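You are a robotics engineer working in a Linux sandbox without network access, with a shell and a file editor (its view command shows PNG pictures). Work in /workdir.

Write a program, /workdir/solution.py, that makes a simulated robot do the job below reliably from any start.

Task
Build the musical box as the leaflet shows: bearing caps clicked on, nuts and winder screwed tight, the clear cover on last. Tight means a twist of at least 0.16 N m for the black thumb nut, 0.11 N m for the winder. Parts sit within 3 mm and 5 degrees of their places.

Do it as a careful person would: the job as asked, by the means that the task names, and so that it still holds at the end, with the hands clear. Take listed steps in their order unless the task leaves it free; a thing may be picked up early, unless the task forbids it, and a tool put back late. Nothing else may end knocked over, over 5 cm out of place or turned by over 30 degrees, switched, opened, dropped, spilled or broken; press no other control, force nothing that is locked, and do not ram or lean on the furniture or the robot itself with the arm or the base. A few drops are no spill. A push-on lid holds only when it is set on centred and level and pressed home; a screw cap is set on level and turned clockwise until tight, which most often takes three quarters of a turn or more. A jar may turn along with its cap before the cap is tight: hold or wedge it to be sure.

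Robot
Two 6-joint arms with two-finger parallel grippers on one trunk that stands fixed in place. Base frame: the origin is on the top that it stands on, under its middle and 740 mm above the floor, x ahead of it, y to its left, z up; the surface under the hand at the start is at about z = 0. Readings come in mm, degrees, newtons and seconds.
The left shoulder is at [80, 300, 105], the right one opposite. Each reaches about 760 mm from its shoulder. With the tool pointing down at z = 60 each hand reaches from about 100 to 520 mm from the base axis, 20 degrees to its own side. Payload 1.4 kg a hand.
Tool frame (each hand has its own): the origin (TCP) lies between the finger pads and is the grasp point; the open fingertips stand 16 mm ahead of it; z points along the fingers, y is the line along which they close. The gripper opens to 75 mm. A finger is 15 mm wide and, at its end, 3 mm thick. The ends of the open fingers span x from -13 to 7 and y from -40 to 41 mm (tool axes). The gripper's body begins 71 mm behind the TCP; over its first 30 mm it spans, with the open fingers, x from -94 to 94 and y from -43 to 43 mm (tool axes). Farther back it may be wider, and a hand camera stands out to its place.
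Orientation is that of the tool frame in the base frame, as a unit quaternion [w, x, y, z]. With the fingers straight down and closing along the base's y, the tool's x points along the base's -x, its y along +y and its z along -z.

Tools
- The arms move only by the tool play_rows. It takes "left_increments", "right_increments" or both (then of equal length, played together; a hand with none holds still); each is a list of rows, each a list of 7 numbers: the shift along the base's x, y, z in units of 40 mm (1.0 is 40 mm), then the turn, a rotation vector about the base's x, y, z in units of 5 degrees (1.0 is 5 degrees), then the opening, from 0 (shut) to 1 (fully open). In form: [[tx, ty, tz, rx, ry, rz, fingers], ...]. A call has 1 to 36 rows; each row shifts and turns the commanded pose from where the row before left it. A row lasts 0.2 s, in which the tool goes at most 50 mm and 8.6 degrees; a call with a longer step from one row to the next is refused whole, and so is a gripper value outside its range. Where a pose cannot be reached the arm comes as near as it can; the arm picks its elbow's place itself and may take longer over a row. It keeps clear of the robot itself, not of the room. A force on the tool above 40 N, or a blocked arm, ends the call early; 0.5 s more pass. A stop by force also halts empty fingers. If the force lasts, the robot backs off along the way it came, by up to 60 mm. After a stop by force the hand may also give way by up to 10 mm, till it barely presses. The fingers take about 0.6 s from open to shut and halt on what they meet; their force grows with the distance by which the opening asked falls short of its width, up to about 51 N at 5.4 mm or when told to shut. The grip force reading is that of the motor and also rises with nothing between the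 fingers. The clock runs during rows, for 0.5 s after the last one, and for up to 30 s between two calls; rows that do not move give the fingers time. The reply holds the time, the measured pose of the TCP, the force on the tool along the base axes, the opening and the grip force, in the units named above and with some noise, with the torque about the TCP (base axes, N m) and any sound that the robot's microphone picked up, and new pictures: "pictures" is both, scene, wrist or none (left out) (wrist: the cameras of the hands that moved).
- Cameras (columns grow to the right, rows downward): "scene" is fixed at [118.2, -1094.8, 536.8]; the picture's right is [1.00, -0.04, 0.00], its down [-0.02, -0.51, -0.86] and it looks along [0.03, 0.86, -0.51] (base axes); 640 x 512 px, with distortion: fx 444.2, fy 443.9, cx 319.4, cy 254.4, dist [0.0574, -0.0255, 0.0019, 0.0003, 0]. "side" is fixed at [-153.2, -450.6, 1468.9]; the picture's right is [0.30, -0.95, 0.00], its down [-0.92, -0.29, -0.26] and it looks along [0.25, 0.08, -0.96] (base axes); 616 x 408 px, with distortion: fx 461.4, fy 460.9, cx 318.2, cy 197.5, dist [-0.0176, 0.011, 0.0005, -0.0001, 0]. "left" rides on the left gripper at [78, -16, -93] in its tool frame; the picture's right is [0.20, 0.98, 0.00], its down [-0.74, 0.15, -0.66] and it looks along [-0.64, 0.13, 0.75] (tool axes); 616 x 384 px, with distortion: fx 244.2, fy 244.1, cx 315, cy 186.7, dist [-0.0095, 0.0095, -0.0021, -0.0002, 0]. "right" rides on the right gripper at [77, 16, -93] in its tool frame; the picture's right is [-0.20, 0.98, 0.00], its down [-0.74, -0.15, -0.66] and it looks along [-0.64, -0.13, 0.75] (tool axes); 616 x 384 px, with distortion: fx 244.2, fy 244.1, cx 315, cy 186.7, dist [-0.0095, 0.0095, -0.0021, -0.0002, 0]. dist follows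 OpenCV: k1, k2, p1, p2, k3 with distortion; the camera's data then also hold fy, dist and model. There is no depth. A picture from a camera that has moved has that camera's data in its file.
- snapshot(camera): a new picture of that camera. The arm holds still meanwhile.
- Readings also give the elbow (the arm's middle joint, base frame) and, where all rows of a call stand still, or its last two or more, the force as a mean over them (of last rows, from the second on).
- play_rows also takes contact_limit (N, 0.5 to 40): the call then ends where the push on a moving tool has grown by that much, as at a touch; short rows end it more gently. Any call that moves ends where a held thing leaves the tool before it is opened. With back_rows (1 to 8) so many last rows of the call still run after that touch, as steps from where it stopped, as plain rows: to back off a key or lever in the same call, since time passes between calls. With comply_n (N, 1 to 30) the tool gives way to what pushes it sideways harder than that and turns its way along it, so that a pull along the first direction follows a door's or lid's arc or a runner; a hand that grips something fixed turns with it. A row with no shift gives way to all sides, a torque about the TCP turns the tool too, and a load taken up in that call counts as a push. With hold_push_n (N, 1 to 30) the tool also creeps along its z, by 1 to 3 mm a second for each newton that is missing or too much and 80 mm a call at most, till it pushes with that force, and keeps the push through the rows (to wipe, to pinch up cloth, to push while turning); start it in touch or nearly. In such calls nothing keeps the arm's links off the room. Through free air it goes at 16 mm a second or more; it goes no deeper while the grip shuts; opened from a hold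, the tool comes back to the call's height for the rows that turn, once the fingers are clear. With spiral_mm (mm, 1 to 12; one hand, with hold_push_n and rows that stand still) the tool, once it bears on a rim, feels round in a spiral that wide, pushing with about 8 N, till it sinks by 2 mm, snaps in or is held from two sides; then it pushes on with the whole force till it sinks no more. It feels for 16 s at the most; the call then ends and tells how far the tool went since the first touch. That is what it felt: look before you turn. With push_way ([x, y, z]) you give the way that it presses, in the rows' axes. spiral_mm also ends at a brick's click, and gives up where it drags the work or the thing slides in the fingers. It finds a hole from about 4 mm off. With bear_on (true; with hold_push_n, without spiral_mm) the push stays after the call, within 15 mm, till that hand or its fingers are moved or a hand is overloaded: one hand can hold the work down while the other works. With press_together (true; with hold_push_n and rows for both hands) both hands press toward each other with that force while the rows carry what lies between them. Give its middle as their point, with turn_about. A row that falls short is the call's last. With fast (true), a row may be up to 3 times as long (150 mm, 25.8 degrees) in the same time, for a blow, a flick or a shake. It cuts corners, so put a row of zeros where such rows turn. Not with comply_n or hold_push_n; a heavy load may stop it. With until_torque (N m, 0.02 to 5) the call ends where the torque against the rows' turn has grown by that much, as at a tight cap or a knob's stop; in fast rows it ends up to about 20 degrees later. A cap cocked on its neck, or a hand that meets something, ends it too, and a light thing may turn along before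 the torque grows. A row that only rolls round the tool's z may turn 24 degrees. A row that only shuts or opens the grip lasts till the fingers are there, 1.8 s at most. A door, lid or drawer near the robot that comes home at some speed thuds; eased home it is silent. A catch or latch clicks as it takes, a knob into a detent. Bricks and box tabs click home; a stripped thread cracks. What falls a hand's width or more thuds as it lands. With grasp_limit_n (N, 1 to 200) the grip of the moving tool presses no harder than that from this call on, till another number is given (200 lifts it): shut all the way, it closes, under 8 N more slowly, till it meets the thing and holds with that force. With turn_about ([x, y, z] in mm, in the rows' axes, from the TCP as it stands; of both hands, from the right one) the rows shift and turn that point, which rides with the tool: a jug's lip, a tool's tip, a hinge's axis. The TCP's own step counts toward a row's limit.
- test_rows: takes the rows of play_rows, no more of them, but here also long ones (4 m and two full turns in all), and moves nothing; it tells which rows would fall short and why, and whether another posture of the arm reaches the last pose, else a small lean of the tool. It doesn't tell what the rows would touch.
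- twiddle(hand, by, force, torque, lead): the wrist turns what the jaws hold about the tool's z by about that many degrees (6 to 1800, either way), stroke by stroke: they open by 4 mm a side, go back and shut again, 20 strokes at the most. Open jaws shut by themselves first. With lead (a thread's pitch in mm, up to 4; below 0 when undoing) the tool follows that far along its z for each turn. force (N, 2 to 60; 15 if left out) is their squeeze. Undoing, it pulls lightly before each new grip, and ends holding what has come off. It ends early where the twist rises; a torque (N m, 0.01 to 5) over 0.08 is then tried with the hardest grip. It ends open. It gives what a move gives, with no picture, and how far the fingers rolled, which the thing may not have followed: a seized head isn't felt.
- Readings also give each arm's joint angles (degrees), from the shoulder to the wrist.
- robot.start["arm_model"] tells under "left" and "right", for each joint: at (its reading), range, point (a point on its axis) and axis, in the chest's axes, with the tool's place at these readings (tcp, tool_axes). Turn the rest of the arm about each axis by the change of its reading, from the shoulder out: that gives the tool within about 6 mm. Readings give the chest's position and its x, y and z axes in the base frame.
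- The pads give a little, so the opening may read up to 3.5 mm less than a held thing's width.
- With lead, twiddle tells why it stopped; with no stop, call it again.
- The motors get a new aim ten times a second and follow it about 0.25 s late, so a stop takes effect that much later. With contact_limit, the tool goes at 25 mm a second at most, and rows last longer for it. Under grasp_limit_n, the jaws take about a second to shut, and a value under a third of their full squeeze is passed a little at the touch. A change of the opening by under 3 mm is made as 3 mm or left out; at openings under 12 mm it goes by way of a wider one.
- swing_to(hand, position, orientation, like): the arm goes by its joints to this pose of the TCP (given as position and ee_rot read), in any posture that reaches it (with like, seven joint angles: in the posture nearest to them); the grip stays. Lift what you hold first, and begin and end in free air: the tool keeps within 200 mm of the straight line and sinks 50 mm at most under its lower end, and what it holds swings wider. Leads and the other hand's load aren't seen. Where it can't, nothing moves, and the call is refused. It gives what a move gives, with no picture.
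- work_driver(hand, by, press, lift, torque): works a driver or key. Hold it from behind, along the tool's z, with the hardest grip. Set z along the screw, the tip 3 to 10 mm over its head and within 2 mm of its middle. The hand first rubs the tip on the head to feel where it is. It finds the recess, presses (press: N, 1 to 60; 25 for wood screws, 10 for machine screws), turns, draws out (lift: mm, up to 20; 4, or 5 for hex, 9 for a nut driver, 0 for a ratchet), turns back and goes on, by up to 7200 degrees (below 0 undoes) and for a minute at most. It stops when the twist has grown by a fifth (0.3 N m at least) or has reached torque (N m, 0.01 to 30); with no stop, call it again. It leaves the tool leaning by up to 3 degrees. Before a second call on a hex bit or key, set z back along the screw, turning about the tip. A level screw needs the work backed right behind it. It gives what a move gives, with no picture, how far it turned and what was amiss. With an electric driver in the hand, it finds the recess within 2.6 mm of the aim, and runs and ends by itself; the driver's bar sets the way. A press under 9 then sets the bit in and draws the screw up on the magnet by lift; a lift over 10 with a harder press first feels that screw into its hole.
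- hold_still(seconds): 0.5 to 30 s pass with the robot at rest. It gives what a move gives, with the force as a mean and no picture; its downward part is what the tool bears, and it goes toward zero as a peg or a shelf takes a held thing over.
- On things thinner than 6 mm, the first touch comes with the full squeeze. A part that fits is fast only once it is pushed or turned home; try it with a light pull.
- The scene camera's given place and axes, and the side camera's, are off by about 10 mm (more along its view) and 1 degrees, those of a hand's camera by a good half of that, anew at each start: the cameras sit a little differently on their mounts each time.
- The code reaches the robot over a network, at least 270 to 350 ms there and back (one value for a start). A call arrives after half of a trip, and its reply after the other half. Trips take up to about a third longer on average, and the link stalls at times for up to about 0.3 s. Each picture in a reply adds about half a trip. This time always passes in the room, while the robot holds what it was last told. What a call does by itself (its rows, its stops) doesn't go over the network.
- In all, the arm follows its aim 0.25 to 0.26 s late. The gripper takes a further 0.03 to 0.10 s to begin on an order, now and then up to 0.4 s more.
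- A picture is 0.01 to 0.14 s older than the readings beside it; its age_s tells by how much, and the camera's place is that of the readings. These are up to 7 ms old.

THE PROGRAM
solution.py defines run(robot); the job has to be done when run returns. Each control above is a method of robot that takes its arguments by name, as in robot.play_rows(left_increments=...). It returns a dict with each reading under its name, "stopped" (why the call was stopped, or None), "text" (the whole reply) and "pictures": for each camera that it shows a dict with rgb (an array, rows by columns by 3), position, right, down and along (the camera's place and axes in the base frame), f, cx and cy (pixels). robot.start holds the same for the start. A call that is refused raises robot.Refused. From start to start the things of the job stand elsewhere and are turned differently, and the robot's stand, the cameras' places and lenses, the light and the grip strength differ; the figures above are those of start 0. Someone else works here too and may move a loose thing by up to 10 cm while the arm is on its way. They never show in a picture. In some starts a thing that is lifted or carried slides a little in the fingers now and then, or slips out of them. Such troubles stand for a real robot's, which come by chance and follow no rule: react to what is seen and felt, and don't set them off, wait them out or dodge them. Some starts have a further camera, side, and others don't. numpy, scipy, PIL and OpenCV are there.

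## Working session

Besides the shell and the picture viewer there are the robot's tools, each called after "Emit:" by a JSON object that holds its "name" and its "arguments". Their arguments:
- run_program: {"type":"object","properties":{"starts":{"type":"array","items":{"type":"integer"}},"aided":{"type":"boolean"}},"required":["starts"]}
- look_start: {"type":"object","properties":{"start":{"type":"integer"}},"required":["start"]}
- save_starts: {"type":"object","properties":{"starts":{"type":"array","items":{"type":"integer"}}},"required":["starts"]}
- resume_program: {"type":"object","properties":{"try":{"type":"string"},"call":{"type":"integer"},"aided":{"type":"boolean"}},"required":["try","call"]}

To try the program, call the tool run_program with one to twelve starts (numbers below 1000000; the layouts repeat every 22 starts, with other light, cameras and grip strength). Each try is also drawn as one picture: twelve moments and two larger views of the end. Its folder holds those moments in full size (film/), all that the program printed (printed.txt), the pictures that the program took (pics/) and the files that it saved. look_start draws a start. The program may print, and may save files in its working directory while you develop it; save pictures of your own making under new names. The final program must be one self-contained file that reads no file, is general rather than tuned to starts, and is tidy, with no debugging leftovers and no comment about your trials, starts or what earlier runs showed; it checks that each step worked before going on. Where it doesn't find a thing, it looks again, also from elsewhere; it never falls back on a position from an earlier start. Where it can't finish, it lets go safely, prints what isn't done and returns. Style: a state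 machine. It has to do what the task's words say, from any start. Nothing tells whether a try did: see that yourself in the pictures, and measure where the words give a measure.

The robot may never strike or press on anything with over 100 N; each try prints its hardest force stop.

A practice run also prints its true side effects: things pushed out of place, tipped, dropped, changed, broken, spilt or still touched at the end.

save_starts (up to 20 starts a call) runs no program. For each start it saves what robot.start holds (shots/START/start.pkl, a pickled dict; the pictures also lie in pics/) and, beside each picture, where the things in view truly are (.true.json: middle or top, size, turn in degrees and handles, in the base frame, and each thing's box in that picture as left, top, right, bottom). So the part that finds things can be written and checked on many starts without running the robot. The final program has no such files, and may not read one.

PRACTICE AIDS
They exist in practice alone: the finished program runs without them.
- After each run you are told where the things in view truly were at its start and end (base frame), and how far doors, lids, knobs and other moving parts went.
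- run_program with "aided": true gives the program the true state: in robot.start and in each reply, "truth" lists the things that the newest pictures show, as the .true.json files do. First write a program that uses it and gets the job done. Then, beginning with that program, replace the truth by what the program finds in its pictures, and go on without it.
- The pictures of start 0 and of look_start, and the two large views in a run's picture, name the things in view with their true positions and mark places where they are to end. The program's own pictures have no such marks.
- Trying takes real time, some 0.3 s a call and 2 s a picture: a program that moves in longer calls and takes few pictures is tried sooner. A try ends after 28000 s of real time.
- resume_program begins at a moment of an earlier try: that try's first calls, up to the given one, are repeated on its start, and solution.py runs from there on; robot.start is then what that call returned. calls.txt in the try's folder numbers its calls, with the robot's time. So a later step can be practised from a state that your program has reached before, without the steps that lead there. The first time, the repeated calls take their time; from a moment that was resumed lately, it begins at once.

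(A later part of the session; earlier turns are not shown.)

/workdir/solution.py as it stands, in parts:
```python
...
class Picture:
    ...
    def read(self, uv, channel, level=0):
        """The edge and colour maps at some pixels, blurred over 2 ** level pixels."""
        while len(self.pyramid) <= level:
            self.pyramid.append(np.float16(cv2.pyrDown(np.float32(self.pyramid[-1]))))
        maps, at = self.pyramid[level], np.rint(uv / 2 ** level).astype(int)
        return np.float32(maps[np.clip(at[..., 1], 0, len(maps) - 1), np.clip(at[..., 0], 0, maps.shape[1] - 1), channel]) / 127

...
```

View /workdir/runs/051_start305/film.png

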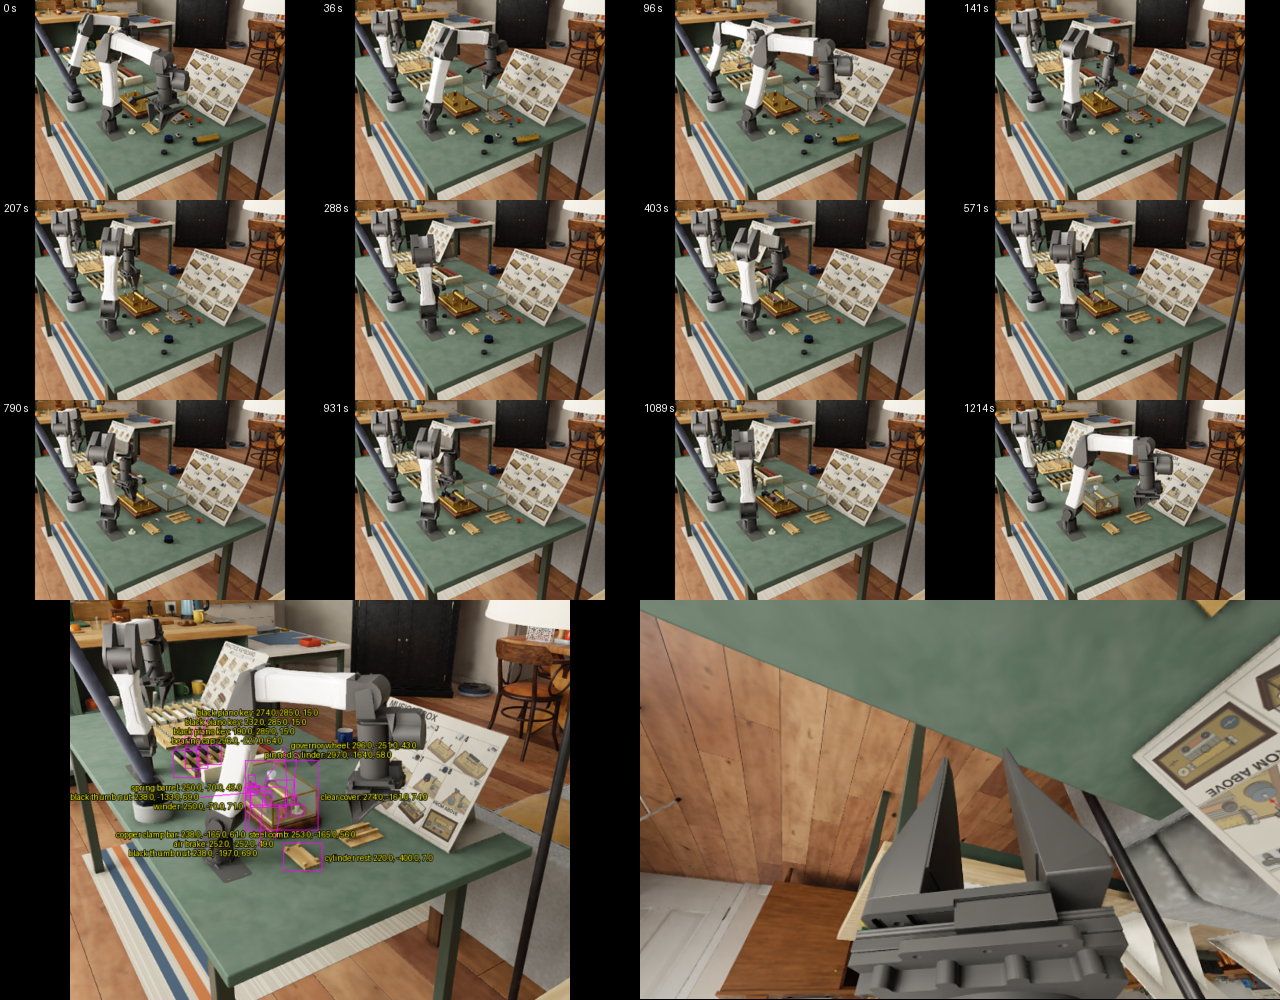

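```bash
cd /workdir && cat > chk.py <<'EOF'
import numpy as np,sys
# true end middles (x,y,z[,turn]) as reported: cyl, comb, bar, barrel, wheel, brake, cover, cap+, cap-, nut+, nut-, winder
REL=np.array([(22,-3.5,58),(-22,-5,56),(-37,-5,61),(-24.3,90.4,45),(21.3,-92,43),(-22.5,-92,49),(0,0,74),(21.7,62,64),(21.7,-67.3,64),(-36.3,27.2,69),(-36.3,-37,69),(-24.3,90.4,71)])
R={300:((275,-60),"297 -63 58 253 -65 56 238 -65 61 249 30 45 297 -152 43 253 -153 49 275 -59 74 296 2 64 297 -127 64 238 -33 69 239 -97 69 250 30 71",(-89,-90,90,-90,91,-89)),
301:((275,140),"297 137 58 253 135 56 238 135 61 251 230 45 297 48 43 253 49 49 276 139 74 297 202 64 297 73 64 239 168 69 239 104 69 251 231 71",(-90,-90,-90,-90,91,-91)),
302:((275,140),"298 137 58 254 135 56 239 135 61 251 230 45 297 48 43 253 48 49 275 140 74 297 202 64 297 73 64 239 167 69 239 103 69 251 230 71",(-90,-90,-90,-90,89,-90)),
303:((275,140),"297 137 58 254 135 56 238 135 61 251 231 45 297 49 43 253 48 49 276 140 74 297 202 64 297 73 64 239 168 69 239 104 69 251 231 71",(-90,-90,-90,-90,89,89)),
304:((275,140),"297 137 58 253 136 56 238 136 61 250 230 45 296 48 43 252 49 49 275 140 74 296 202 64 296 73 64 238 167 69 238 103 69 250 230 71",(-90,-90,90,-90,90,-90)),
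305:((275,-160),"297 -164 58 253 -165 56 238 -165 61 250 -70 45 296 -251 43 252 -252 49 274 -161 74 296 -98 64 296 -227 64 238 -133 69 238 -197 69 250 -70 71",(-90,-90,90,-90,90,-90)),
306:((275,40),"297 36 58 253 34 56 239 36 61 250 130 45 296 -52 43 253 -52 49 275 39 74 296 102 64 297 -27 64 238 67 69 239 3 69 250 130 71",(-90,-91,-90,-90,-89,-92)),
307:((225,90),"246 86 58 203 84 56 188 85 61 200 179 45 246 -3 43 202 -2 49 224 89 74 246 151 64 246 22 64 188 117 69 188 53 69 200 180 71",(-90,-91,-90,-90,-87,-91)),
308:((275,-160),"296 -163 58 252 -165 56 237 -166 61 249 -70 45 296 -252 43 252 -252 49 275 -159 74 296 -98 64 296 -227 64 238 -133 69 238 -197 69 250 -70 71",(-90,-90,-90,-90,91,-89)),
309:((275,140),"297 136 58 253 135 56 238 135 61 251 230 45 296 48 43 252 48 49 276 140 74 297 202 64 296 73 64 239 167 69 239 103 69 251 230 71",(-90,-90,90,-90,-90,89)),
310:((275,40),"297 36 58 255 34 56 240 35 61 252 130 45 297 -52 43 253 -53 49 275 40 74 297 101 64 297 -28 64 239 67 69 239 3 69 251 130 71",(-90,-90,-90,-90,-90,90)),
311:((275,140),"296 136 58 252 136 56 237 136 61 250 231 45 296 48 43 252 49 49 275 141 74 296 202 64 296 73 64 238 167 69 238 103 69 250 231 71",(-90,-90,-90,-90,89,90))}
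for s,(b,t,a) in R.items():
    d=np.array(t.split(),float).reshape(-1,3)-REL-(*b,0)
    print(s,'worst mm %.1f'%np.linalg.norm(d,axis=1).max(),'worst deg',np.abs(np.abs(a)-90).max(),'cyl/comb way round',a[0]<0 and a[1]<0)
EOF
python chk.py
python - <<'EOF'
import ast,re,collections
s=open('/workdir/solution.py').read();t=ast.parse(s)
words=collections.Counter(re.findall(r'[A-Za-z_]\w*',s))
defs=[n.name for n in ast.walk(t) if isinstance(n,(ast.FunctionDef,ast.ClassDef))]+[x.id for n in t.body if isinstance(n,ast.Assign) for g in n.targets for x in ast.walk(g) if isinstance(x,ast.Name)]
print('named once:',[d for d in defs if words[d]==1 and not d.startswith('__')])
print('longest line',max(map(len,s.splitlines())),'lines',len(s.splitlines()))
EOF
grep -n -i "truth\|debug\|trial\|todo\|imwrite\|\.save\|layout\|earlier run\|sleep" solution.py; grep -n "#" solution.py | cut -c1-130
```

```text
300 worst mm 1.7 worst deg 1 cyl/comb way round True
301 worst mm 1.4 worst deg 1 cyl/comb way round True
302 worst mm 1.1 worst deg 1 cyl/comb way round True
303 worst mm 1.2 worst deg 1 cyl/comb way round True
304 worst mm 1.1 worst deg 0 cyl/comb way round True
305 worst mm 1.4 worst deg 0 cyl/comb way round True
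306 worst mm 1.4 worst deg 2 cyl/comb way round True
307 worst mm 1.6 worst deg 3 cyl/comb way round True
308 worst mm 1.7 worst deg 1 cyl/comb way round True
309 worst mm 1.0 worst deg 1 cyl/comb way round True
310 worst mm 2.2 worst deg 0 cyl/comb way round True
311 worst mm 1.4 worst deg 1 cyl/comb way round True
named once: ['survey', 'calibrate', 'find_base', 'next_step', 'locate', 'plan', 'verify', 'recover', 'finish']
longest line 155 lines 2920
12:# ---------------------------------------------------------------- geometry (mm, degrees)
113:# ---------------------------------------------------------------- kinematics
167:# ---------------------------------------------------------------- solid models
266:# ---------------------------------------------------------------- the gripper
315:# ---------------------------------------------------------------- the kit
488:# ---------------------------------------------------------------- pictures
828:# ---------------------------------------------------------------- what is believed: a Kalman filter over the arms' errors and
1055:# ---------------------------------------------------------------- the arms
1214:# ---------------------------------------------------------------- keeping clear of things
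1441:# ---------------------------------------------------------------- routes: which hand takes a part how, and where it sets it 
1702:# ---------------------------------------------------------------- finding things
1909:# ---------------------------------------------------------------- seeking a part that may lie anyhow
2087:# ---------------------------------------------------------------- keeping track of things
2236:# ---------------------------------------------------------------- handling
2566:# ---------------------------------------------------------------- the job
2622:    # ---- looking round
2695:    # ---- one step of the leaflet
2879:    # ---- when something goes wrong, and at the end
```

Emit:
{"name": "run_program", "arguments": {"starts": [312,313,314,315,316,317,318,319,320,321]}}

```text
start 312: the program ran to its end; ended at 1414 s after 917 calls; force stops 0; side effects: none; picture: runs/052_start312/film.png
truly, at the start (base frame, mm): pinned cylinder middle [268.0, -85.0, 18.0], turned -49.0 degrees; steel comb middle [375.0, -100.0, 17.0], turned -90.0 degrees; copper clamp bar middle [436.0, -100.0, 16.0], turned -90.0 degrees; spring barrel middle [241.0, -248.0, 11.0], turned 40.0 degrees; governor wheel middle [155.0, -106.0, 9.0], turned 22.0 degrees; air brake middle [482.0, -17.0, 12.0], turned 91.0 degrees; clear cover middle [440.0, 137.0, 50.0], turned -92.0 degrees; bearing cap middle [234.0, -314.0, 5.0], turned -26.0 degrees; bearing cap middle [318.0, -259.0, 5.0], turned -56.0 degrees; black thumb nut middle [62.0, -61.0, 7.0], turned 37.0 degrees; black thumb nut middle [488.0, -108.0, 7.0], turned -19.0 degrees; winder middle [404.0, -190.0, 6.0], turned 161.0 degrees; key block middle [412.0, 438.0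, 29.0], turned -90.0 degrees; key block middle [255.0, 438.0, 29.0], turned -90.0 degrees; musical box base middle [275.0, 140.0, 37.0], turned -90.0 degrees; comb rest middle [395.0, -100.0, 7.0], turned -90.0 degrees
truly, at the end (base frame, mm): pinned cylinder middle [296.0, 136.0, 58.0], turned -90.0 degrees; steel comb middle [253.0, 136.0, 56.0], turned -90.0 degrees; copper clamp bar middle [237.0, 136.0, 61.0], turned -90.0 degrees; spring barrel middle [250.0, 231.0, 45.0], turned -171.0 degrees; governor wheel middle [296.0, 48.0, 43.0], turned -115.0 degrees; air brake middle [252.0, 49.0, 49.0], turned 90.0 degrees; clear cover middle [275.0, 140.0, 74.0], turned -90.0 degrees; bearing cap middle [296.0, 202.0, 64.0], turned 90.0 degrees; bearing cap middle [296.0, 73.0, 64.0], turned -91.0 degrees; black thumb nut middle [238.0, 104.0, 69.0], turned 125.0 degrees; black thumb nut middle [238.0, 168.0, 69.0], turned -168.0 degrees; winder middle [250.0, 231.0, 71.0], turned 65.0 degrees; key block middle [412.0, 438.0, 29.0], turned -90.0 degrees; musical box base middle [274.0, 140.0, 37.0], turned -90.0 degrees
The musical box is built.

start 313: the program ran to its end; ended at 1250 s after 915 calls; force stops 0; side effects: none; picture: runs/052_start313/film.png
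truly, at the start (base frame, mm): pinned cylinder middle [314.0, -432.0, 15.0], turned 78.0 degrees; steel comb middle [429.0, -350.0, 17.0], turned -100.0 degrees; copper clamp bar middle [489.0, -360.0, 16.0], turned -100.0 degrees; spring barrel middle [165.0, -612.0, 11.0], turned -5.0 degrees; governor wheel middle [235.0, -501.0, 9.0], turned 169.0 degrees; air brake middle [452.0, -470.0, 12.0], turned 126.0 degrees; clear cover middle [448.0, -160.0, 50.0], turned -90.0 degrees; bearing cap middle [428.0, -550.0, 5.0], turned -15.0 degrees; bearing cap middle [152.0, -508.0, 5.0], turned 146.0 degrees; black thumb nut middle [355.0, -600.0, 7.0], turned 82.0 degrees; black thumb nut middle [302.0, -620.0, 7.0], turned 134.0 degrees; winder middle [141.0, -392.0, 6.0], turned 173.0 degrees; front strip middle [403.0, 310.0, 12.0], turned -90.0 degrees; fall board middle [447.0, 310.0, 15.0], turned -90.0 degrees; black piano key middle [358.0, 285.0, 15.0], turned -180.0 degrees; black piano key middle [316.0, 285.0, 15.0], turned -180.0 degrees
truly, at the end (base frame, mm): pinned cylinder middle [297.0, -164.0, 58.0], turned -90.0 degrees; steel comb middle [254.0, -165.0, 56.0], turned -90.0 degrees; copper clamp bar middle [239.0, -164.0, 61.0], turned 89.0 degrees; spring barrel middle [251.0, -69.0, 45.0], turned 142.0 degrees; governor wheel middle [296.0, -252.0, 43.0], turned 107.0 degrees; air brake middle [252.0, -251.0, 49.0], turned -90.0 degrees; clear cover middle [275.0, -160.0, 74.0], turned -90.0 degrees; bearing cap middle [297.0, -227.0, 64.0], turned -90.0 degrees; bearing cap middle [298.0, -98.0, 64.0], turned 90.0 degrees; black thumb nut middle [239.0, -196.0, 69.0], turned 40.0 degrees; black thumb nut middle [239.0, -132.0, 69.0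], turned -72.0 degrees; winder middle [252.0, -69.0, 71.0], turned -34.0 degrees; cylinder rest middle [220.0, -400.0, 7.0], turned -90.0 degrees; black piano key middle [190.0, 285.0, 15.0], turned -180.0 degrees; black piano key middle [232.0, 285.0, 15.0], turned -180.0 degrees; black piano key middle [274.0, 285.0, 15.0], turned -180.0 degrees
The musical box is built.

start 314: the program ran to its end; ended at 1424 s after 943 calls; force stops 0; side effects: none; picture: runs/052_start314/film.png
truly, at the start (base frame, mm): pinned cylinder middle [121.0, 40.0, 20.0], turned -119.0 degrees; steel comb middle [308.0, -128.0, 17.0], turned -95.0 degrees; copper clamp bar middle [369.0, -133.0, 16.0], turned -95.0 degrees; spring barrel middle [84.0, -155.0, 11.0], turned -70.0 degrees; governor wheel middle [158.0, -77.0, 9.0], turned -24.0 degrees; air brake middle [215.0, -53.0, 12.0], turned 175.0 degrees; clear cover middle [441.0, 155.0, 50.0], turned -92.0 degrees; bearing cap middle [377.0, -52.0, 5.0], turned -92.0 degrees; bearing cap middle [200.0, -207.0, 5.0], turned 76.0 degrees; black thumb nut middle [402.0, -216.0, 7.0], turned -116.0 degrees; black thumb nut middle [429.0, -81.0, 7.0], turned -122.0 degrees; winder middle [221.0, -295.0, 6.0], turned -56.0 degrees; key block middle [412.0, 438.0, 29.0], turned -90.0 degrees; comb rest middle [328.0, -129.0, 7.0], turned -95.0 degrees; key block middle [255.0, 438.0, 29.0], turned -90.0 degrees; musical box base middle [275.0, 140.0, 37.0], turned -90.0 degrees
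truly, at the end (base frame, mm): pinned cylinder middle [295.0, 136.0, 58.0], turned -90.0 degrees; steel comb middle [252.0, 134.0, 56.0], turned -90.0 degrees; copper clamp bar middle [236.0, 135.0, 61.0], turned 90.0 degrees; spring barrel middle [249.0, 229.0, 45.0], turned -1.0 degrees; governor wheel middle [294.0, 47.0, 43.0], turned 134.0 degrees; air brake middle [250.0, 48.0, 49.0], turned 90.0 degrees; clear cover middle [273.0, 139.0, 74.0], turned -90.0 degrees; bearing cap middle [294.0, 72.0, 64.0], turned -91.0 degrees; bearing cap middle [295.0, 201.0, 64.0], turned -90.0 degrees; black thumb nut middle [237.0, 167.0, 69.0], turned -47.0 degrees; black thumb nut middle [237.0, 103.0, 69.0], turned -103.0 degrees; winder middle [249.0, 230.0, 71.0], turned -70.0 degrees; key block middle [255.0, 438.0, 29.0], turned -90.0 degrees; black piano key middle [190.0, 585.0, 15.0], turned -180.0 degrees; black piano key middle [232.0, 585.0, 15.0], turned -180.0 degrees; black piano key middle [274.0, 585.0, 15.0], turned -180.0 degrees
Setback with the comb: the arm fell short.
Setback with the wheel: it is not where it was.
The musical box is built.

start 315: the program ran to its end; ended at 1399 s after 815 calls; force stops 0; side effects: none; picture: runs/052_start315/film.png
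truly, at the start (base frame, mm): pinned cylinder middle [244.0, -426.0, 20.0], turned -97.0 degrees; steel comb middle [346.0, -396.0, 17.0], turned -97.0 degrees; copper clamp bar middle [407.0, -403.0, 16.0], turned -97.0 degrees; spring barrel middle [91.0, -555.0, 11.0], turned 107.0 degrees; governor wheel middle [373.0, -511.0, 9.0], turned 114.0 degrees; air brake middle [220.0, -536.0, 12.0], turned -126.0 degrees; clear cover middle [439.0, -201.0, 50.0], turned -90.0 degrees; bearing cap middle [453.0, -464.0, 5.0], turned -1.0 degrees; bearing cap middle [160.0, -247.0, 5.0], turned -116.0 degrees; black thumb nut middle [273.0, -536.0, 7.0], turned 142.0 degrees; black thumb nut middle [313.0, -629.0, 7.0], turned 118.0 degrees; winder middle [352.0, -573.0, 6.0], turned -56.0 degrees; front strip middle [403.0, 310.0, 12.0], turned -90.0 degrees; fall board middle [447.0, 310.0, 15.0], turned -90.0 degrees; black piano key middle [358.0, 285.0, 15.0], turned -180.0 degrees; black piano key middle [316.0, 285.0, 15.0], turned -180.0 degrees
truly, at the end (base frame, mm): pinned cylinder middle [296.0, -163.0, 58.0], turned -90.0 degrees; steel comb middle [253.0, -164.0, 56.0], turned -91.0 degrees; copper clamp bar middle [237.0, -164.0, 61.0], turned 90.0 degrees; spring barrel middle [251.0, -69.0, 45.0], turned 69.0 degrees; governor wheel middle [295.0, -251.0, 43.0], turned 6.0 degrees; air brake middle [251.0, -251.0, 49.0], turned 89.0 degrees; clear cover middle [275.0, -159.0, 74.0], turned -90.0 degrees; bearing cap middle [295.0, -227.0, 64.0], turned -90.0 degrees; bearing cap middle [297.0, -98.0, 64.0], turned 90.0 degrees; black thumb nut middle [238.0, -132.0, 69.0], turned -154.0 degrees; black thumb nut middle [238.0, -196.0, 69.0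], turned 86.0 degrees; winder middle [251.0, -69.0, 71.0], turned -35.0 degrees; cylinder rest middle [245.0, -428.0, 7.0], turned -97.0 degrees; black piano key middle [190.0, 285.0, 15.0], turned -180.0 degrees; comb rest middle [366.0, -398.0, 7.0], turned -97.0 degrees; black piano key middle [232.0, 285.0, 15.0], turned -180.0 degrees
Setback with the cap: no hand can pick it up.
Setback with the cap: it is not where it was.
The musical box is built.

start 316: the program ran to its end; ended at 1616 s after 1014 calls; force stops 0; side effects: none; picture: runs/052_start316/film.png
truly, at the start (base frame, mm): pinned cylinder middle [108.0, -475.0, 15.0], turned 173.0 degrees; steel comb middle [374.0, -404.0, 17.0], turned -90.0 degrees; copper clamp bar middle [435.0, -404.0, 16.0], turned -90.0 degrees; spring barrel middle [112.0, -553.0, 11.0], turned -48.0 degrees; governor wheel middle [295.0, -411.0, 9.0], turned 112.0 degrees; air brake middle [392.0, -613.0, 12.0], turned -142.0 degrees; clear cover middle [440.0, -137.0, 50.0], turned -91.0 degrees; bearing cap middle [262.0, -550.0, 5.0], turned -60.0 degrees; bearing cap middle [482.0, -478.0, 5.0], turned 33.0 degrees; black thumb nut middle [300.0, -349.0, 7.0], turned -74.0 degrees; black thumb nut middle [219.0, -493.0, 7.0], turned 96.0 degrees; winder middle [453.0, -304.0, 6.0], turned -56.0 degrees; front strip middle [403.0, 310.0, 12.0], turned -90.0 degrees; fall board middle [447.0, 310.0, 15.0], turned -90.0 degrees; black piano key middle [358.0, 285.0, 15.0], turned -180.0 degrees; black piano key middle [316.0, 285.0, 15.0], turned -180.0 degrees
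truly, at the end (base frame, mm): pinned cylinder middle [296.0, -164.0, 58.0], turned -90.0 degrees; steel comb middle [254.0, -166.0, 56.0], turned -90.0 degrees; copper clamp bar middle [237.0, -165.0, 61.0], turned -90.0 degrees; spring barrel middle [250.0, -70.0, 45.0], turned -92.0 degrees; governor wheel middle [296.0, -252.0, 43.0], turned 68.0 degrees; air brake middle [253.0, -252.0, 49.0], turned 90.0 degrees; clear cover middle [275.0, -160.0, 74.0], turned -90.0 degrees; bearing cap middle [296.0, -98.0, 64.0], turned 91.0 degrees; bearing cap middle [296.0, -227.0, 64.0], turned -90.0 degrees; black thumb nut middle [238.0, -133.0, 69.0], turned 5.0 degrees; black thumb nut middle [238.0, -197.0, 69.0], turned 139.0 degrees; winder middle [250.0, -70.0, 71.0], turned -156.0 degrees; cylinder rest middle [220.0, -400.0, 7.0], turned -90.0 degrees; comb rest middle [394.0, -404.0, 7.0], turned -90.0 degrees; black piano key middle [190.0, 285.0, 15.0], turned -180.0 degrees; black piano key middle [232.0, 285.0, 15.0], turned -180.0 degrees
Setback with the cap: it slipped out of the fingers.
Setback with the comb: it slipped out of the fingers.
Setback with the nut: it is not where it was.
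Setback with the nut: it slipped out of the fingers.
Setback with the wheel: it is not where it was.
Setback with the cover: it slipped out of the fingers.
The musical box is built.

start 317: the program ran to its end; ended at 1626 s after 1506 calls; force stops 0; side effects: none; picture: runs/052_start317/film.png
truly, at the start (base frame, mm): pinned cylinder middle [243.0, -31.0, 16.0], turned 3.0 degrees; steel comb middle [364.0, -110.0, 17.0], turned -87.0 degrees; copper clamp bar middle [425.0, -107.0, 16.0], turned -87.0 degrees; spring barrel middle [248.0, -221.0, 11.0], turned 67.0 degrees; governor wheel middle [7.0, -177.0, 9.0], turned 134.0 degrees; air brake middle [324.0, -272.0, 12.0], turned -44.0 degrees; clear cover middle [448.0, 140.0, 50.0], turned -90.0 degrees; bearing cap middle [472.0, -172.0, 5.0], turned -40.0 degrees; bearing cap middle [147.0, 26.0, 5.0], turned -161.0 degrees; black thumb nut middle [385.0, -270.0, 7.0], turned 46.0 degrees; black thumb nut middle [91.0, -6.0, 7.0], turned 103.0 degrees; winder middle [341.0, -215.0, 6.0], turned 121.0 degrees; key block middle [412.0, 438.0, 29.0], turned -90.0 degrees; key block middle [255.0, 438.0, 29.0], turned -90.0 degrees; comb rest middle [384.0, -109.0, 7.0], turned -87.0 degrees; musical box base middle [275.0, 140.0, 37.0], turned -90.0 degrees
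truly, at the end (base frame, mm): pinned cylinder middle [296.0, 136.0, 58.0], turned -90.0 degrees; steel comb middle [253.0, 136.0, 56.0], turned -90.0 degrees; copper clamp bar middle [237.0, 135.0, 61.0], turned -90.0 degrees; spring barrel middle [249.0, 230.0, 45.0], turned 51.0 degrees; governor wheel middle [296.0, 49.0, 43.0], turned -134.0 degrees; air brake middle [252.0, 48.0, 49.0], turned 90.0 degrees; clear cover middle [275.0, 140.0, 74.0], turned -90.0 degrees; bearing cap middle [296.0, 73.0, 64.0], turned 90.0 degrees; bearing cap middle [296.0, 202.0, 64.0], turned -88.0 degrees; black thumb nut middle [238.0, 168.0, 69.0], turned -113.0 degrees; black thumb nut middle [238.0, 104.0, 69.0], turned -147.0 degrees; winder middle [250.0, 231.0, 71.0], turned 105.0 degrees; key block middle [255.0, 438.0, 29.0], turned -90.0 degrees; black piano key middle [190.0, 585.0, 15.0], turned -180.0 degrees; black piano key middle [232.0, 585.0, 15.0], turned -180.0 degrees; black piano key middle [274.0, 585.0, 15.0], turned -180.0 degrees
Setback with the wheel: no hand can pick it up.
The musical box is built.

start 318: the program ran to its end; ended at 1128 s after 688 calls; force stops 0; side effects: none; picture: runs/052_start318/film.png
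truly, at the start (base frame, mm): pinned cylinder middle [88.0, -112.0, 20.0], turned -88.0 degrees; steel comb middle [375.0, -150.0, 17.0], turned -90.0 degrees; copper clamp bar middle [436.0, -150.0, 16.0], turned -90.0 degrees; spring barrel middle [247.0, -197.0, 11.0], turned -47.0 degrees; governor wheel middle [397.0, -313.0, 9.0], turned -94.0 degrees; air brake middle [229.0, -85.0, 12.0], turned -150.0 degrees; clear cover middle [437.0, 92.0, 50.0], turned -89.0 degrees; bearing cap middle [160.0, -75.0, 5.0], turned -69.0 degrees; bearing cap middle [305.0, -295.0, 5.0], turned -65.0 degrees; black thumb nut middle [438.0, -67.0, 7.0], turned -155.0 degrees; black thumb nut middle [368.0, -370.0, 7.0], turned 76.0 degrees; winder middle [249.0, -270.0, 6.0], turned -49.0 degrees; key block middle [412.0, 388.0, 29.0], turned -90.0 degrees; comb rest middle [395.0, -150.0, 7.0], turned -90.0 degrees; key block middle [255.0, 388.0, 29.0], turned -90.0 degrees; black piano key middle [358.0, 535.0, 15.0], turned -180.0 degrees
truly, at the end (base frame, mm): pinned cylinder middle [297.0, 86.0, 58.0], turned -90.0 degrees; steel comb middle [254.0, 85.0, 56.0], turned -90.0 degrees; copper clamp bar middle [238.0, 85.0, 61.0], turned -90.0 degrees; spring barrel middle [250.0, 180.0, 45.0], turned 174.0 degrees; governor wheel middle [297.0, -2.0, 43.0], turned -156.0 degrees; air brake middle [253.0, -2.0, 49.0], turned -90.0 degrees; clear cover middle [276.0, 90.0, 74.0], turned -90.0 degrees; bearing cap middle [297.0, 152.0, 64.0], turned 91.0 degrees; bearing cap middle [297.0, 23.0, 64.0], turned -91.0 degrees; black thumb nut middle [239.0, 117.0, 69.0], turned -136.0 degrees; black thumb nut middle [239.0, 53.0, 69.0], turned 168.0 degrees; winder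 middle [251.0, 180.0, 71.0], turned -74.0 degrees; black piano key middle [190.0, 535.0, 15.0], turned -180.0 degrees; black piano key middle [232.0, 535.0, 15.0], turned -180.0 degrees; key block middle [255.0, 388.0, 29.0], turned -90.0 degrees; black piano key middle [274.0, 535.0, 15.0], turned -180.0 degrees
Setback with the comb: it is the other way round.
The musical box is built.

start 319: the program ran to its end; ended at 1476 s after 796 calls; force stops 0; side effects: none; picture: runs/052_start319/film.png
truly, at the start (base frame, mm): pinned cylinder middle [88.0, -144.0, 19.0], turned -33.0 degrees; steel comb middle [375.0, -200.0, 17.0], turned -90.0 degrees; copper clamp bar middle [436.0, -200.0, 16.0], turned -90.0 degrees; spring barrel middle [263.0, -266.0, 11.0], turned 69.0 degrees; governor wheel middle [261.0, -176.0, 9.0], turned -65.0 degrees; air brake middle [413.0, -365.0, 12.0], turned 147.0 degrees; clear cover middle [444.0, 51.0, 50.0], turned -90.0 degrees; bearing cap middle [211.0, -332.0, 5.0], turned -137.0 degrees; bearing cap middle [389.0, -99.0, 5.0], turned 0.0 degrees; black thumb nut middle [359.0, -309.0, 7.0], turned -70.0 degrees; black thumb nut middle [295.0, -322.0, 7.0], turned -178.0 degrees; winder middle [465.0, -117.0, 6.0], turned 148.0 degrees; key block middle [412.0, 338.0, 29.0], turned -90.0 degrees; comb rest middle [395.0, -200.0, 7.0], turned -90.0 degrees; key block middle [255.0, 338.0, 29.0], turned -90.0 degrees; black piano key middle [358.0, 485.0, 15.0], turned -180.0 degrees
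truly, at the end (base frame, mm): pinned cylinder middle [297.0, 36.0, 58.0], turned -90.0 degrees; steel comb middle [254.0, 35.0, 56.0], turned -90.0 degrees; copper clamp bar middle [239.0, 35.0, 61.0], turned -90.0 degrees; spring barrel middle [251.0, 130.0, 45.0], turned -36.0 degrees; governor wheel middle [296.0, -52.0, 43.0], turned -126.0 degrees; air brake middle [253.0, -52.0, 49.0], turned -91.0 degrees; clear cover middle [275.0, 40.0, 74.0], turned -90.0 degrees; bearing cap middle [297.0, -28.0, 64.0], turned -91.0 degrees; bearing cap middle [297.0, 101.0, 64.0], turned -89.0 degrees; black thumb nut middle [239.0, 67.0, 69.0], turned 25.0 degrees; black thumb nut middle [239.0, 3.0, 69.0], turned -44.0 degrees; winder middle [251.0, 130.0, 71.0], turned 5.0 degrees; black piano key middle [190.0, 485.0, 15.0], turned -180.0 degrees; black piano key middle [232.0, 485.0, 15.0], turned -180.0 degrees; black piano key middle [274.0, 485.0, 15.0], turned -180.0 degrees; key block middle [255.0, 338.0, 29.0], turned -90.0 degrees
Setback with the cylinder: the arm fell short.
Setback with the cylinder: it is not to be found.
Setback with the comb: it is the other way round.
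The musical box is built.

start 320: the program ran to its end; ended at 1341 s after 750 calls; force stops 0; side effects: none; picture: runs/052_start320/film.png
truly, at the start (base frame, mm): pinned cylinder middle [216.0, -91.0, 20.0], turned -85.0 degrees; steel comb middle [421.0, -87.0, 17.0], turned -77.0 degrees; copper clamp bar middle [480.0, -73.0, 16.0], turned -77.0 degrees; spring barrel middle [108.0, -46.0, 11.0], turned 178.0 degrees; governor wheel middle [369.0, -187.0, 9.0], turned -28.0 degrees; air brake middle [96.0, -146.0, 12.0], turned -178.0 degrees; clear cover middle [442.0, 155.0, 50.0], turned -91.0 degrees; bearing cap middle [314.0, -105.0, 5.0], turned -178.0 degrees; bearing cap middle [320.0, -33.0, 5.0], turned 29.0 degrees; black thumb nut middle [349.0, -267.0, 7.0], turned 43.0 degrees; black thumb nut middle [416.0, -311.0, 7.0], turned -64.0 degrees; winder middle [161.0, -293.0, 6.0], turned -132.0 degrees; key block middle [412.0, 438.0, 29.0], turned -90.0 degrees; key block middle [255.0, 438.0, 29.0], turned -90.0 degrees; musical box base middle [275.0, 140.0, 37.0], turned -90.0 degrees; comb rest middle [440.0, -83.0, 7.0], turned -77.0 degrees
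truly, at the end (base frame, mm): pinned cylinder middle [296.0, 135.0, 58.0], turned -90.0 degrees; steel comb middle [253.0, 134.0, 56.0], turned -89.0 degrees; copper clamp bar middle [237.0, 134.0, 61.0], turned 91.0 degrees; spring barrel middle [250.0, 229.0, 45.0], turned -29.0 degrees; governor wheel middle [297.0, 47.0, 43.0], turned 165.0 degrees; air brake middle [253.0, 46.0, 49.0], turned -90.0 degrees; clear cover middle [275.0, 139.0, 74.0], turned -89.0 degrees; bearing cap middle [295.0, 201.0, 64.0], turned 90.0 degrees; bearing cap middle [297.0, 72.0, 64.0], turned -90.0 degrees; black thumb nut middle [238.0, 102.0, 69.0], turned -58.0 degrees; black thumb nut middle [238.0, 166.0, 69.0], turned 90.0 degrees; winder middle [249.0, 229.0, 71.0], turned 135.0 degrees; key block middle [255.0, 438.0, 29.0], turned -90.0 degrees; black piano key middle [190.0, 585.0, 15.0], turned -180.0 degrees; black piano key middle [232.0, 585.0, 15.0], turned -180.0 degrees; black piano key middle [274.0, 585.0, 15.0], turned -180.0 degrees
The musical box is built.

start 321: the program ran to its end; ended at 1427 s after 920 calls; force stops 0; side effects: none; picture: runs/052_start321/film.png
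truly, at the start (base frame, mm): pinned cylinder middle [89.0, -110.0, 15.0], turned 24.0 degrees; steel comb middle [325.0, -100.0, 17.0], turned -90.0 degrees; copper clamp bar middle [386.0, -100.0, 16.0], turned -90.0 degrees; spring barrel middle [339.0, -221.0, 11.0], turned 82.0 degrees; governor wheel middle [95.0, 62.0, 9.0], turned -27.0 degrees; air brake middle [438.0, -109.0, 12.0], turned -40.0 degrees; clear cover middle [398.0, 140.0, 50.0], turned -90.0 degrees; bearing cap middle [263.0, -174.0, 5.0], turned -18.0 degrees; bearing cap middle [412.0, -19.0, 5.0], turned 10.0 degrees; black thumb nut middle [137.0, -233.0, 7.0], turned -54.0 degrees; black thumb nut middle [282.0, -277.0, 7.0], turned -20.0 degrees; winder middle [249.0, -103.0, 6.0], turned -54.0 degrees; key block middle [362.0, 438.0, 29.0], turned -90.0 degrees; comb rest middle [345.0, -100.0, 7.0], turned -90.0 degrees; musical box base middle [225.0, 140.0, 37.0], turned -90.0 degrees; key block middle [205.0, 438.0, 29.0], turned -90.0 degrees
truly, at the end (base frame, mm): pinned cylinder middle [246.0, 137.0, 58.0], turned -90.0 degrees; steel comb middle [203.0, 136.0, 56.0], turned -91.0 degrees; copper clamp bar middle [187.0, 136.0, 61.0], turned 90.0 degrees; spring barrel middle [201.0, 231.0, 45.0], turned -158.0 degrees; governor wheel middle [245.0, 49.0, 43.0], turned -71.0 degrees; air brake middle [202.0, 48.0, 49.0], turned -91.0 degrees; clear cover middle [225.0, 140.0, 74.0], turned -90.0 degrees; bearing cap middle [246.0, 73.0, 64.0], turned -91.0 degrees; bearing cap middle [247.0, 202.0, 64.0], turned 90.0 degrees; black thumb nut middle [188.0, 104.0, 69.0], turned -25.0 degrees; black thumb nut middle [188.0, 168.0, 69.0], turned 31.0 degrees; winder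 middle [201.0, 231.0, 71.0], turned -110.0 degrees; key block middle [205.0, 438.0, 29.0], turned -90.0 degrees; black piano key middle [182.0, 585.0, 15.0], turned -180.0 degrees; black piano key middle [140.0, 585.0, 15.0], turned -180.0 degrees; black piano key middle [224.0, 585.0, 15.0], turned -180.0 degrees
Setback with the comb: it is the other way round.
The musical box is built.
```

```bash
cd /workdir && python - <<'EOF'
import re
s=open('chk.py').read()
new='''R={312:((275,140),"296 136 58 253 136 56 237 136 61 250 231 45 296 48 43 252 49 49 275 140 74 296 202 64 296 73 64 238 168 69 238 104 69 250 231 71",(-90,-90,-90,-90,90,-91)),
313:((275,-160),"297 -164 58 254 -165 56 239 -164 61 251 -69 45 296 -252 43 252 -251 49 275 -160 74 298 -98 64 297 -227 64 239 -132 69 239 -196 69 252 -69 71",(-90,-90,89,-90,90,-90)),
314:((275,140),"295 136 58 252 134 56 236 135 61 249 229 45 294 47 43 250 48 49 273 139 74 295 201 64 294 72 64 237 167 69 237 103 69 249 230 71",(-90,-90,90,-90,-90,-91)),
315:((275,-160),"296 -163 58 253 -164 56 237 -164 61 251 -69 45 295 -251 43 251 -251 49 275 -159 74 297 -98 64 295 -227 64 238 -132 69 238 -196 69 251 -69 71",(-90,-91,90,-90,90,-90)),
316:((275,-160),"296 -164 58 254 -166 56 237 -165 61 250 -70 45 296 -252 43 253 -252 49 275 -160 74 296 -98 64 296 -227 64 238 -133 69 238 -197 69 250 -70 71",(-90,-90,-90,-90,91,-90)),
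317:((275,140),"296 136 58 253 136 56 237 135 61 249 230 45 296 49 43 252 48 49 275 140 74 296 202 64 296 73 64 238 168 69 238 104 69 250 231 71",(-90,-90,-90,-90,-88,90)),
318:((275,90),"297 86 58 254 85 56 238 85 61 250 180 45 297 -2 43 253 -2 49 276 90 74 297 152 64 297 23 64 239 117 69 239 53 69 251 180 71",(-90,-90,-90,-90,91,-91)),
319:((275,40),"297 36 58 254 35 56 239 35 61 251 130 45 296 -52 43 253 -52 49 275 40 74 297 101 64 297 -28 64 239 67 69 239 3 69 251 130 71",(-90,-90,-90,-90,-89,-91)),
320:((275,140),"296 135 58 253 134 56 237 134 61 250 229 45 297 47 43 253 46 49 275 139 74 295 201 64 297 72 64 238 166 69 238 102 69 249 229 71",(-90,-89,91,-89,90,-90)),
321:((225,140),"246 137 58 203 136 56 187 136 61 201 231 45 245 49 43 202 48 49 225 140 74 247 202 64 246 73 64 188 168 69 188 104 69 201 231 71",(-90,-91,90,-90,90,-91))}
'''
exec(s[:s.index('R={300')]+new+s[s.index('for s,(b'):])
EOF
cmp solution.py runs/052_start321/solution.py && cmp solution.py runs/051_start300/solution.py && echo same-file
cat runs/05[12]_*/printed.txt | sed 's/Setback with the [a-z]*: //' | sort | uniq -c | sort -rn; grep -l slipped runs/05[12]_*/printed.txt | wc -l; ls runs/052_start316/pics | tail -4
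```

```text
312 worst mm 1.4 worst deg 1 cyl/comb way round True
313 worst mm 1.4 worst deg 1 cyl/comb way round True
314 worst mm 2.8 worst deg 1 cyl/comb way round True
315 worst mm 1.8 worst deg 1 cyl/comb way round True
316 worst mm 1.4 worst deg 1 cyl/comb way round True
317 worst mm 1.7 worst deg 2 cyl/comb way round True
318 worst mm 1.0 worst deg 1 cyl/comb way round True
319 worst mm 1.0 worst deg 1 cyl/comb way round True
320 worst mm 2.2 worst deg 1 cyl/comb way round True
321 worst mm 1.6 worst deg 1 cyl/comb way round True
same-file
     22 The musical box is built.
      9 it is not where it was.
      7 it slipped out of the fingers.
      4 the arm fell short.
      4 it is the other way round.
      2 no hand can pick it up.
      1 the arm was stopped on its way.
      1 it is not to be found.
4
996_right.json
996_right.png
997_right.json
997_right.png
```

View /workdir/runs/052_start316/film.png

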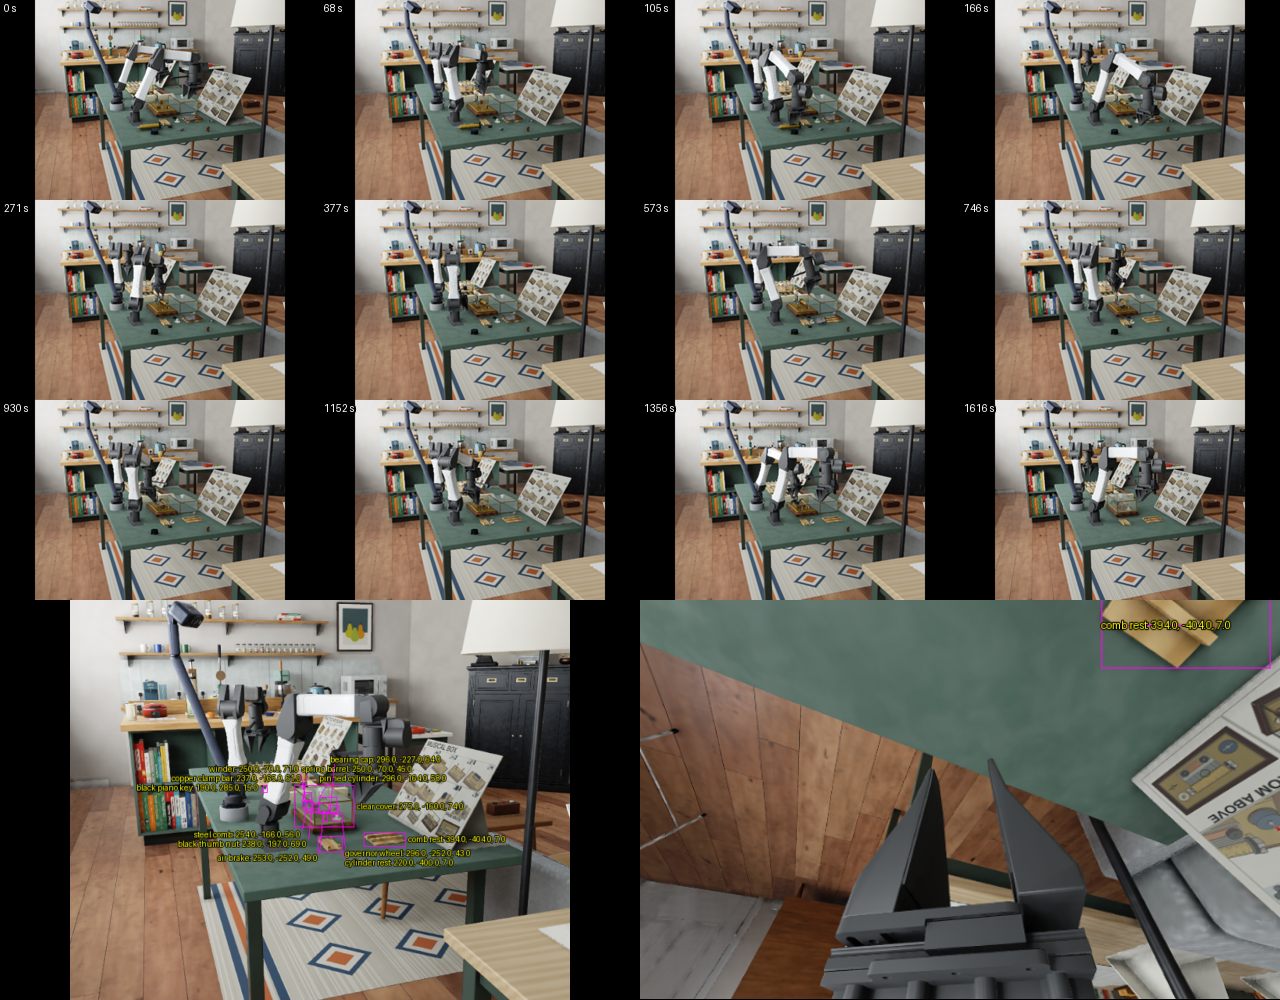

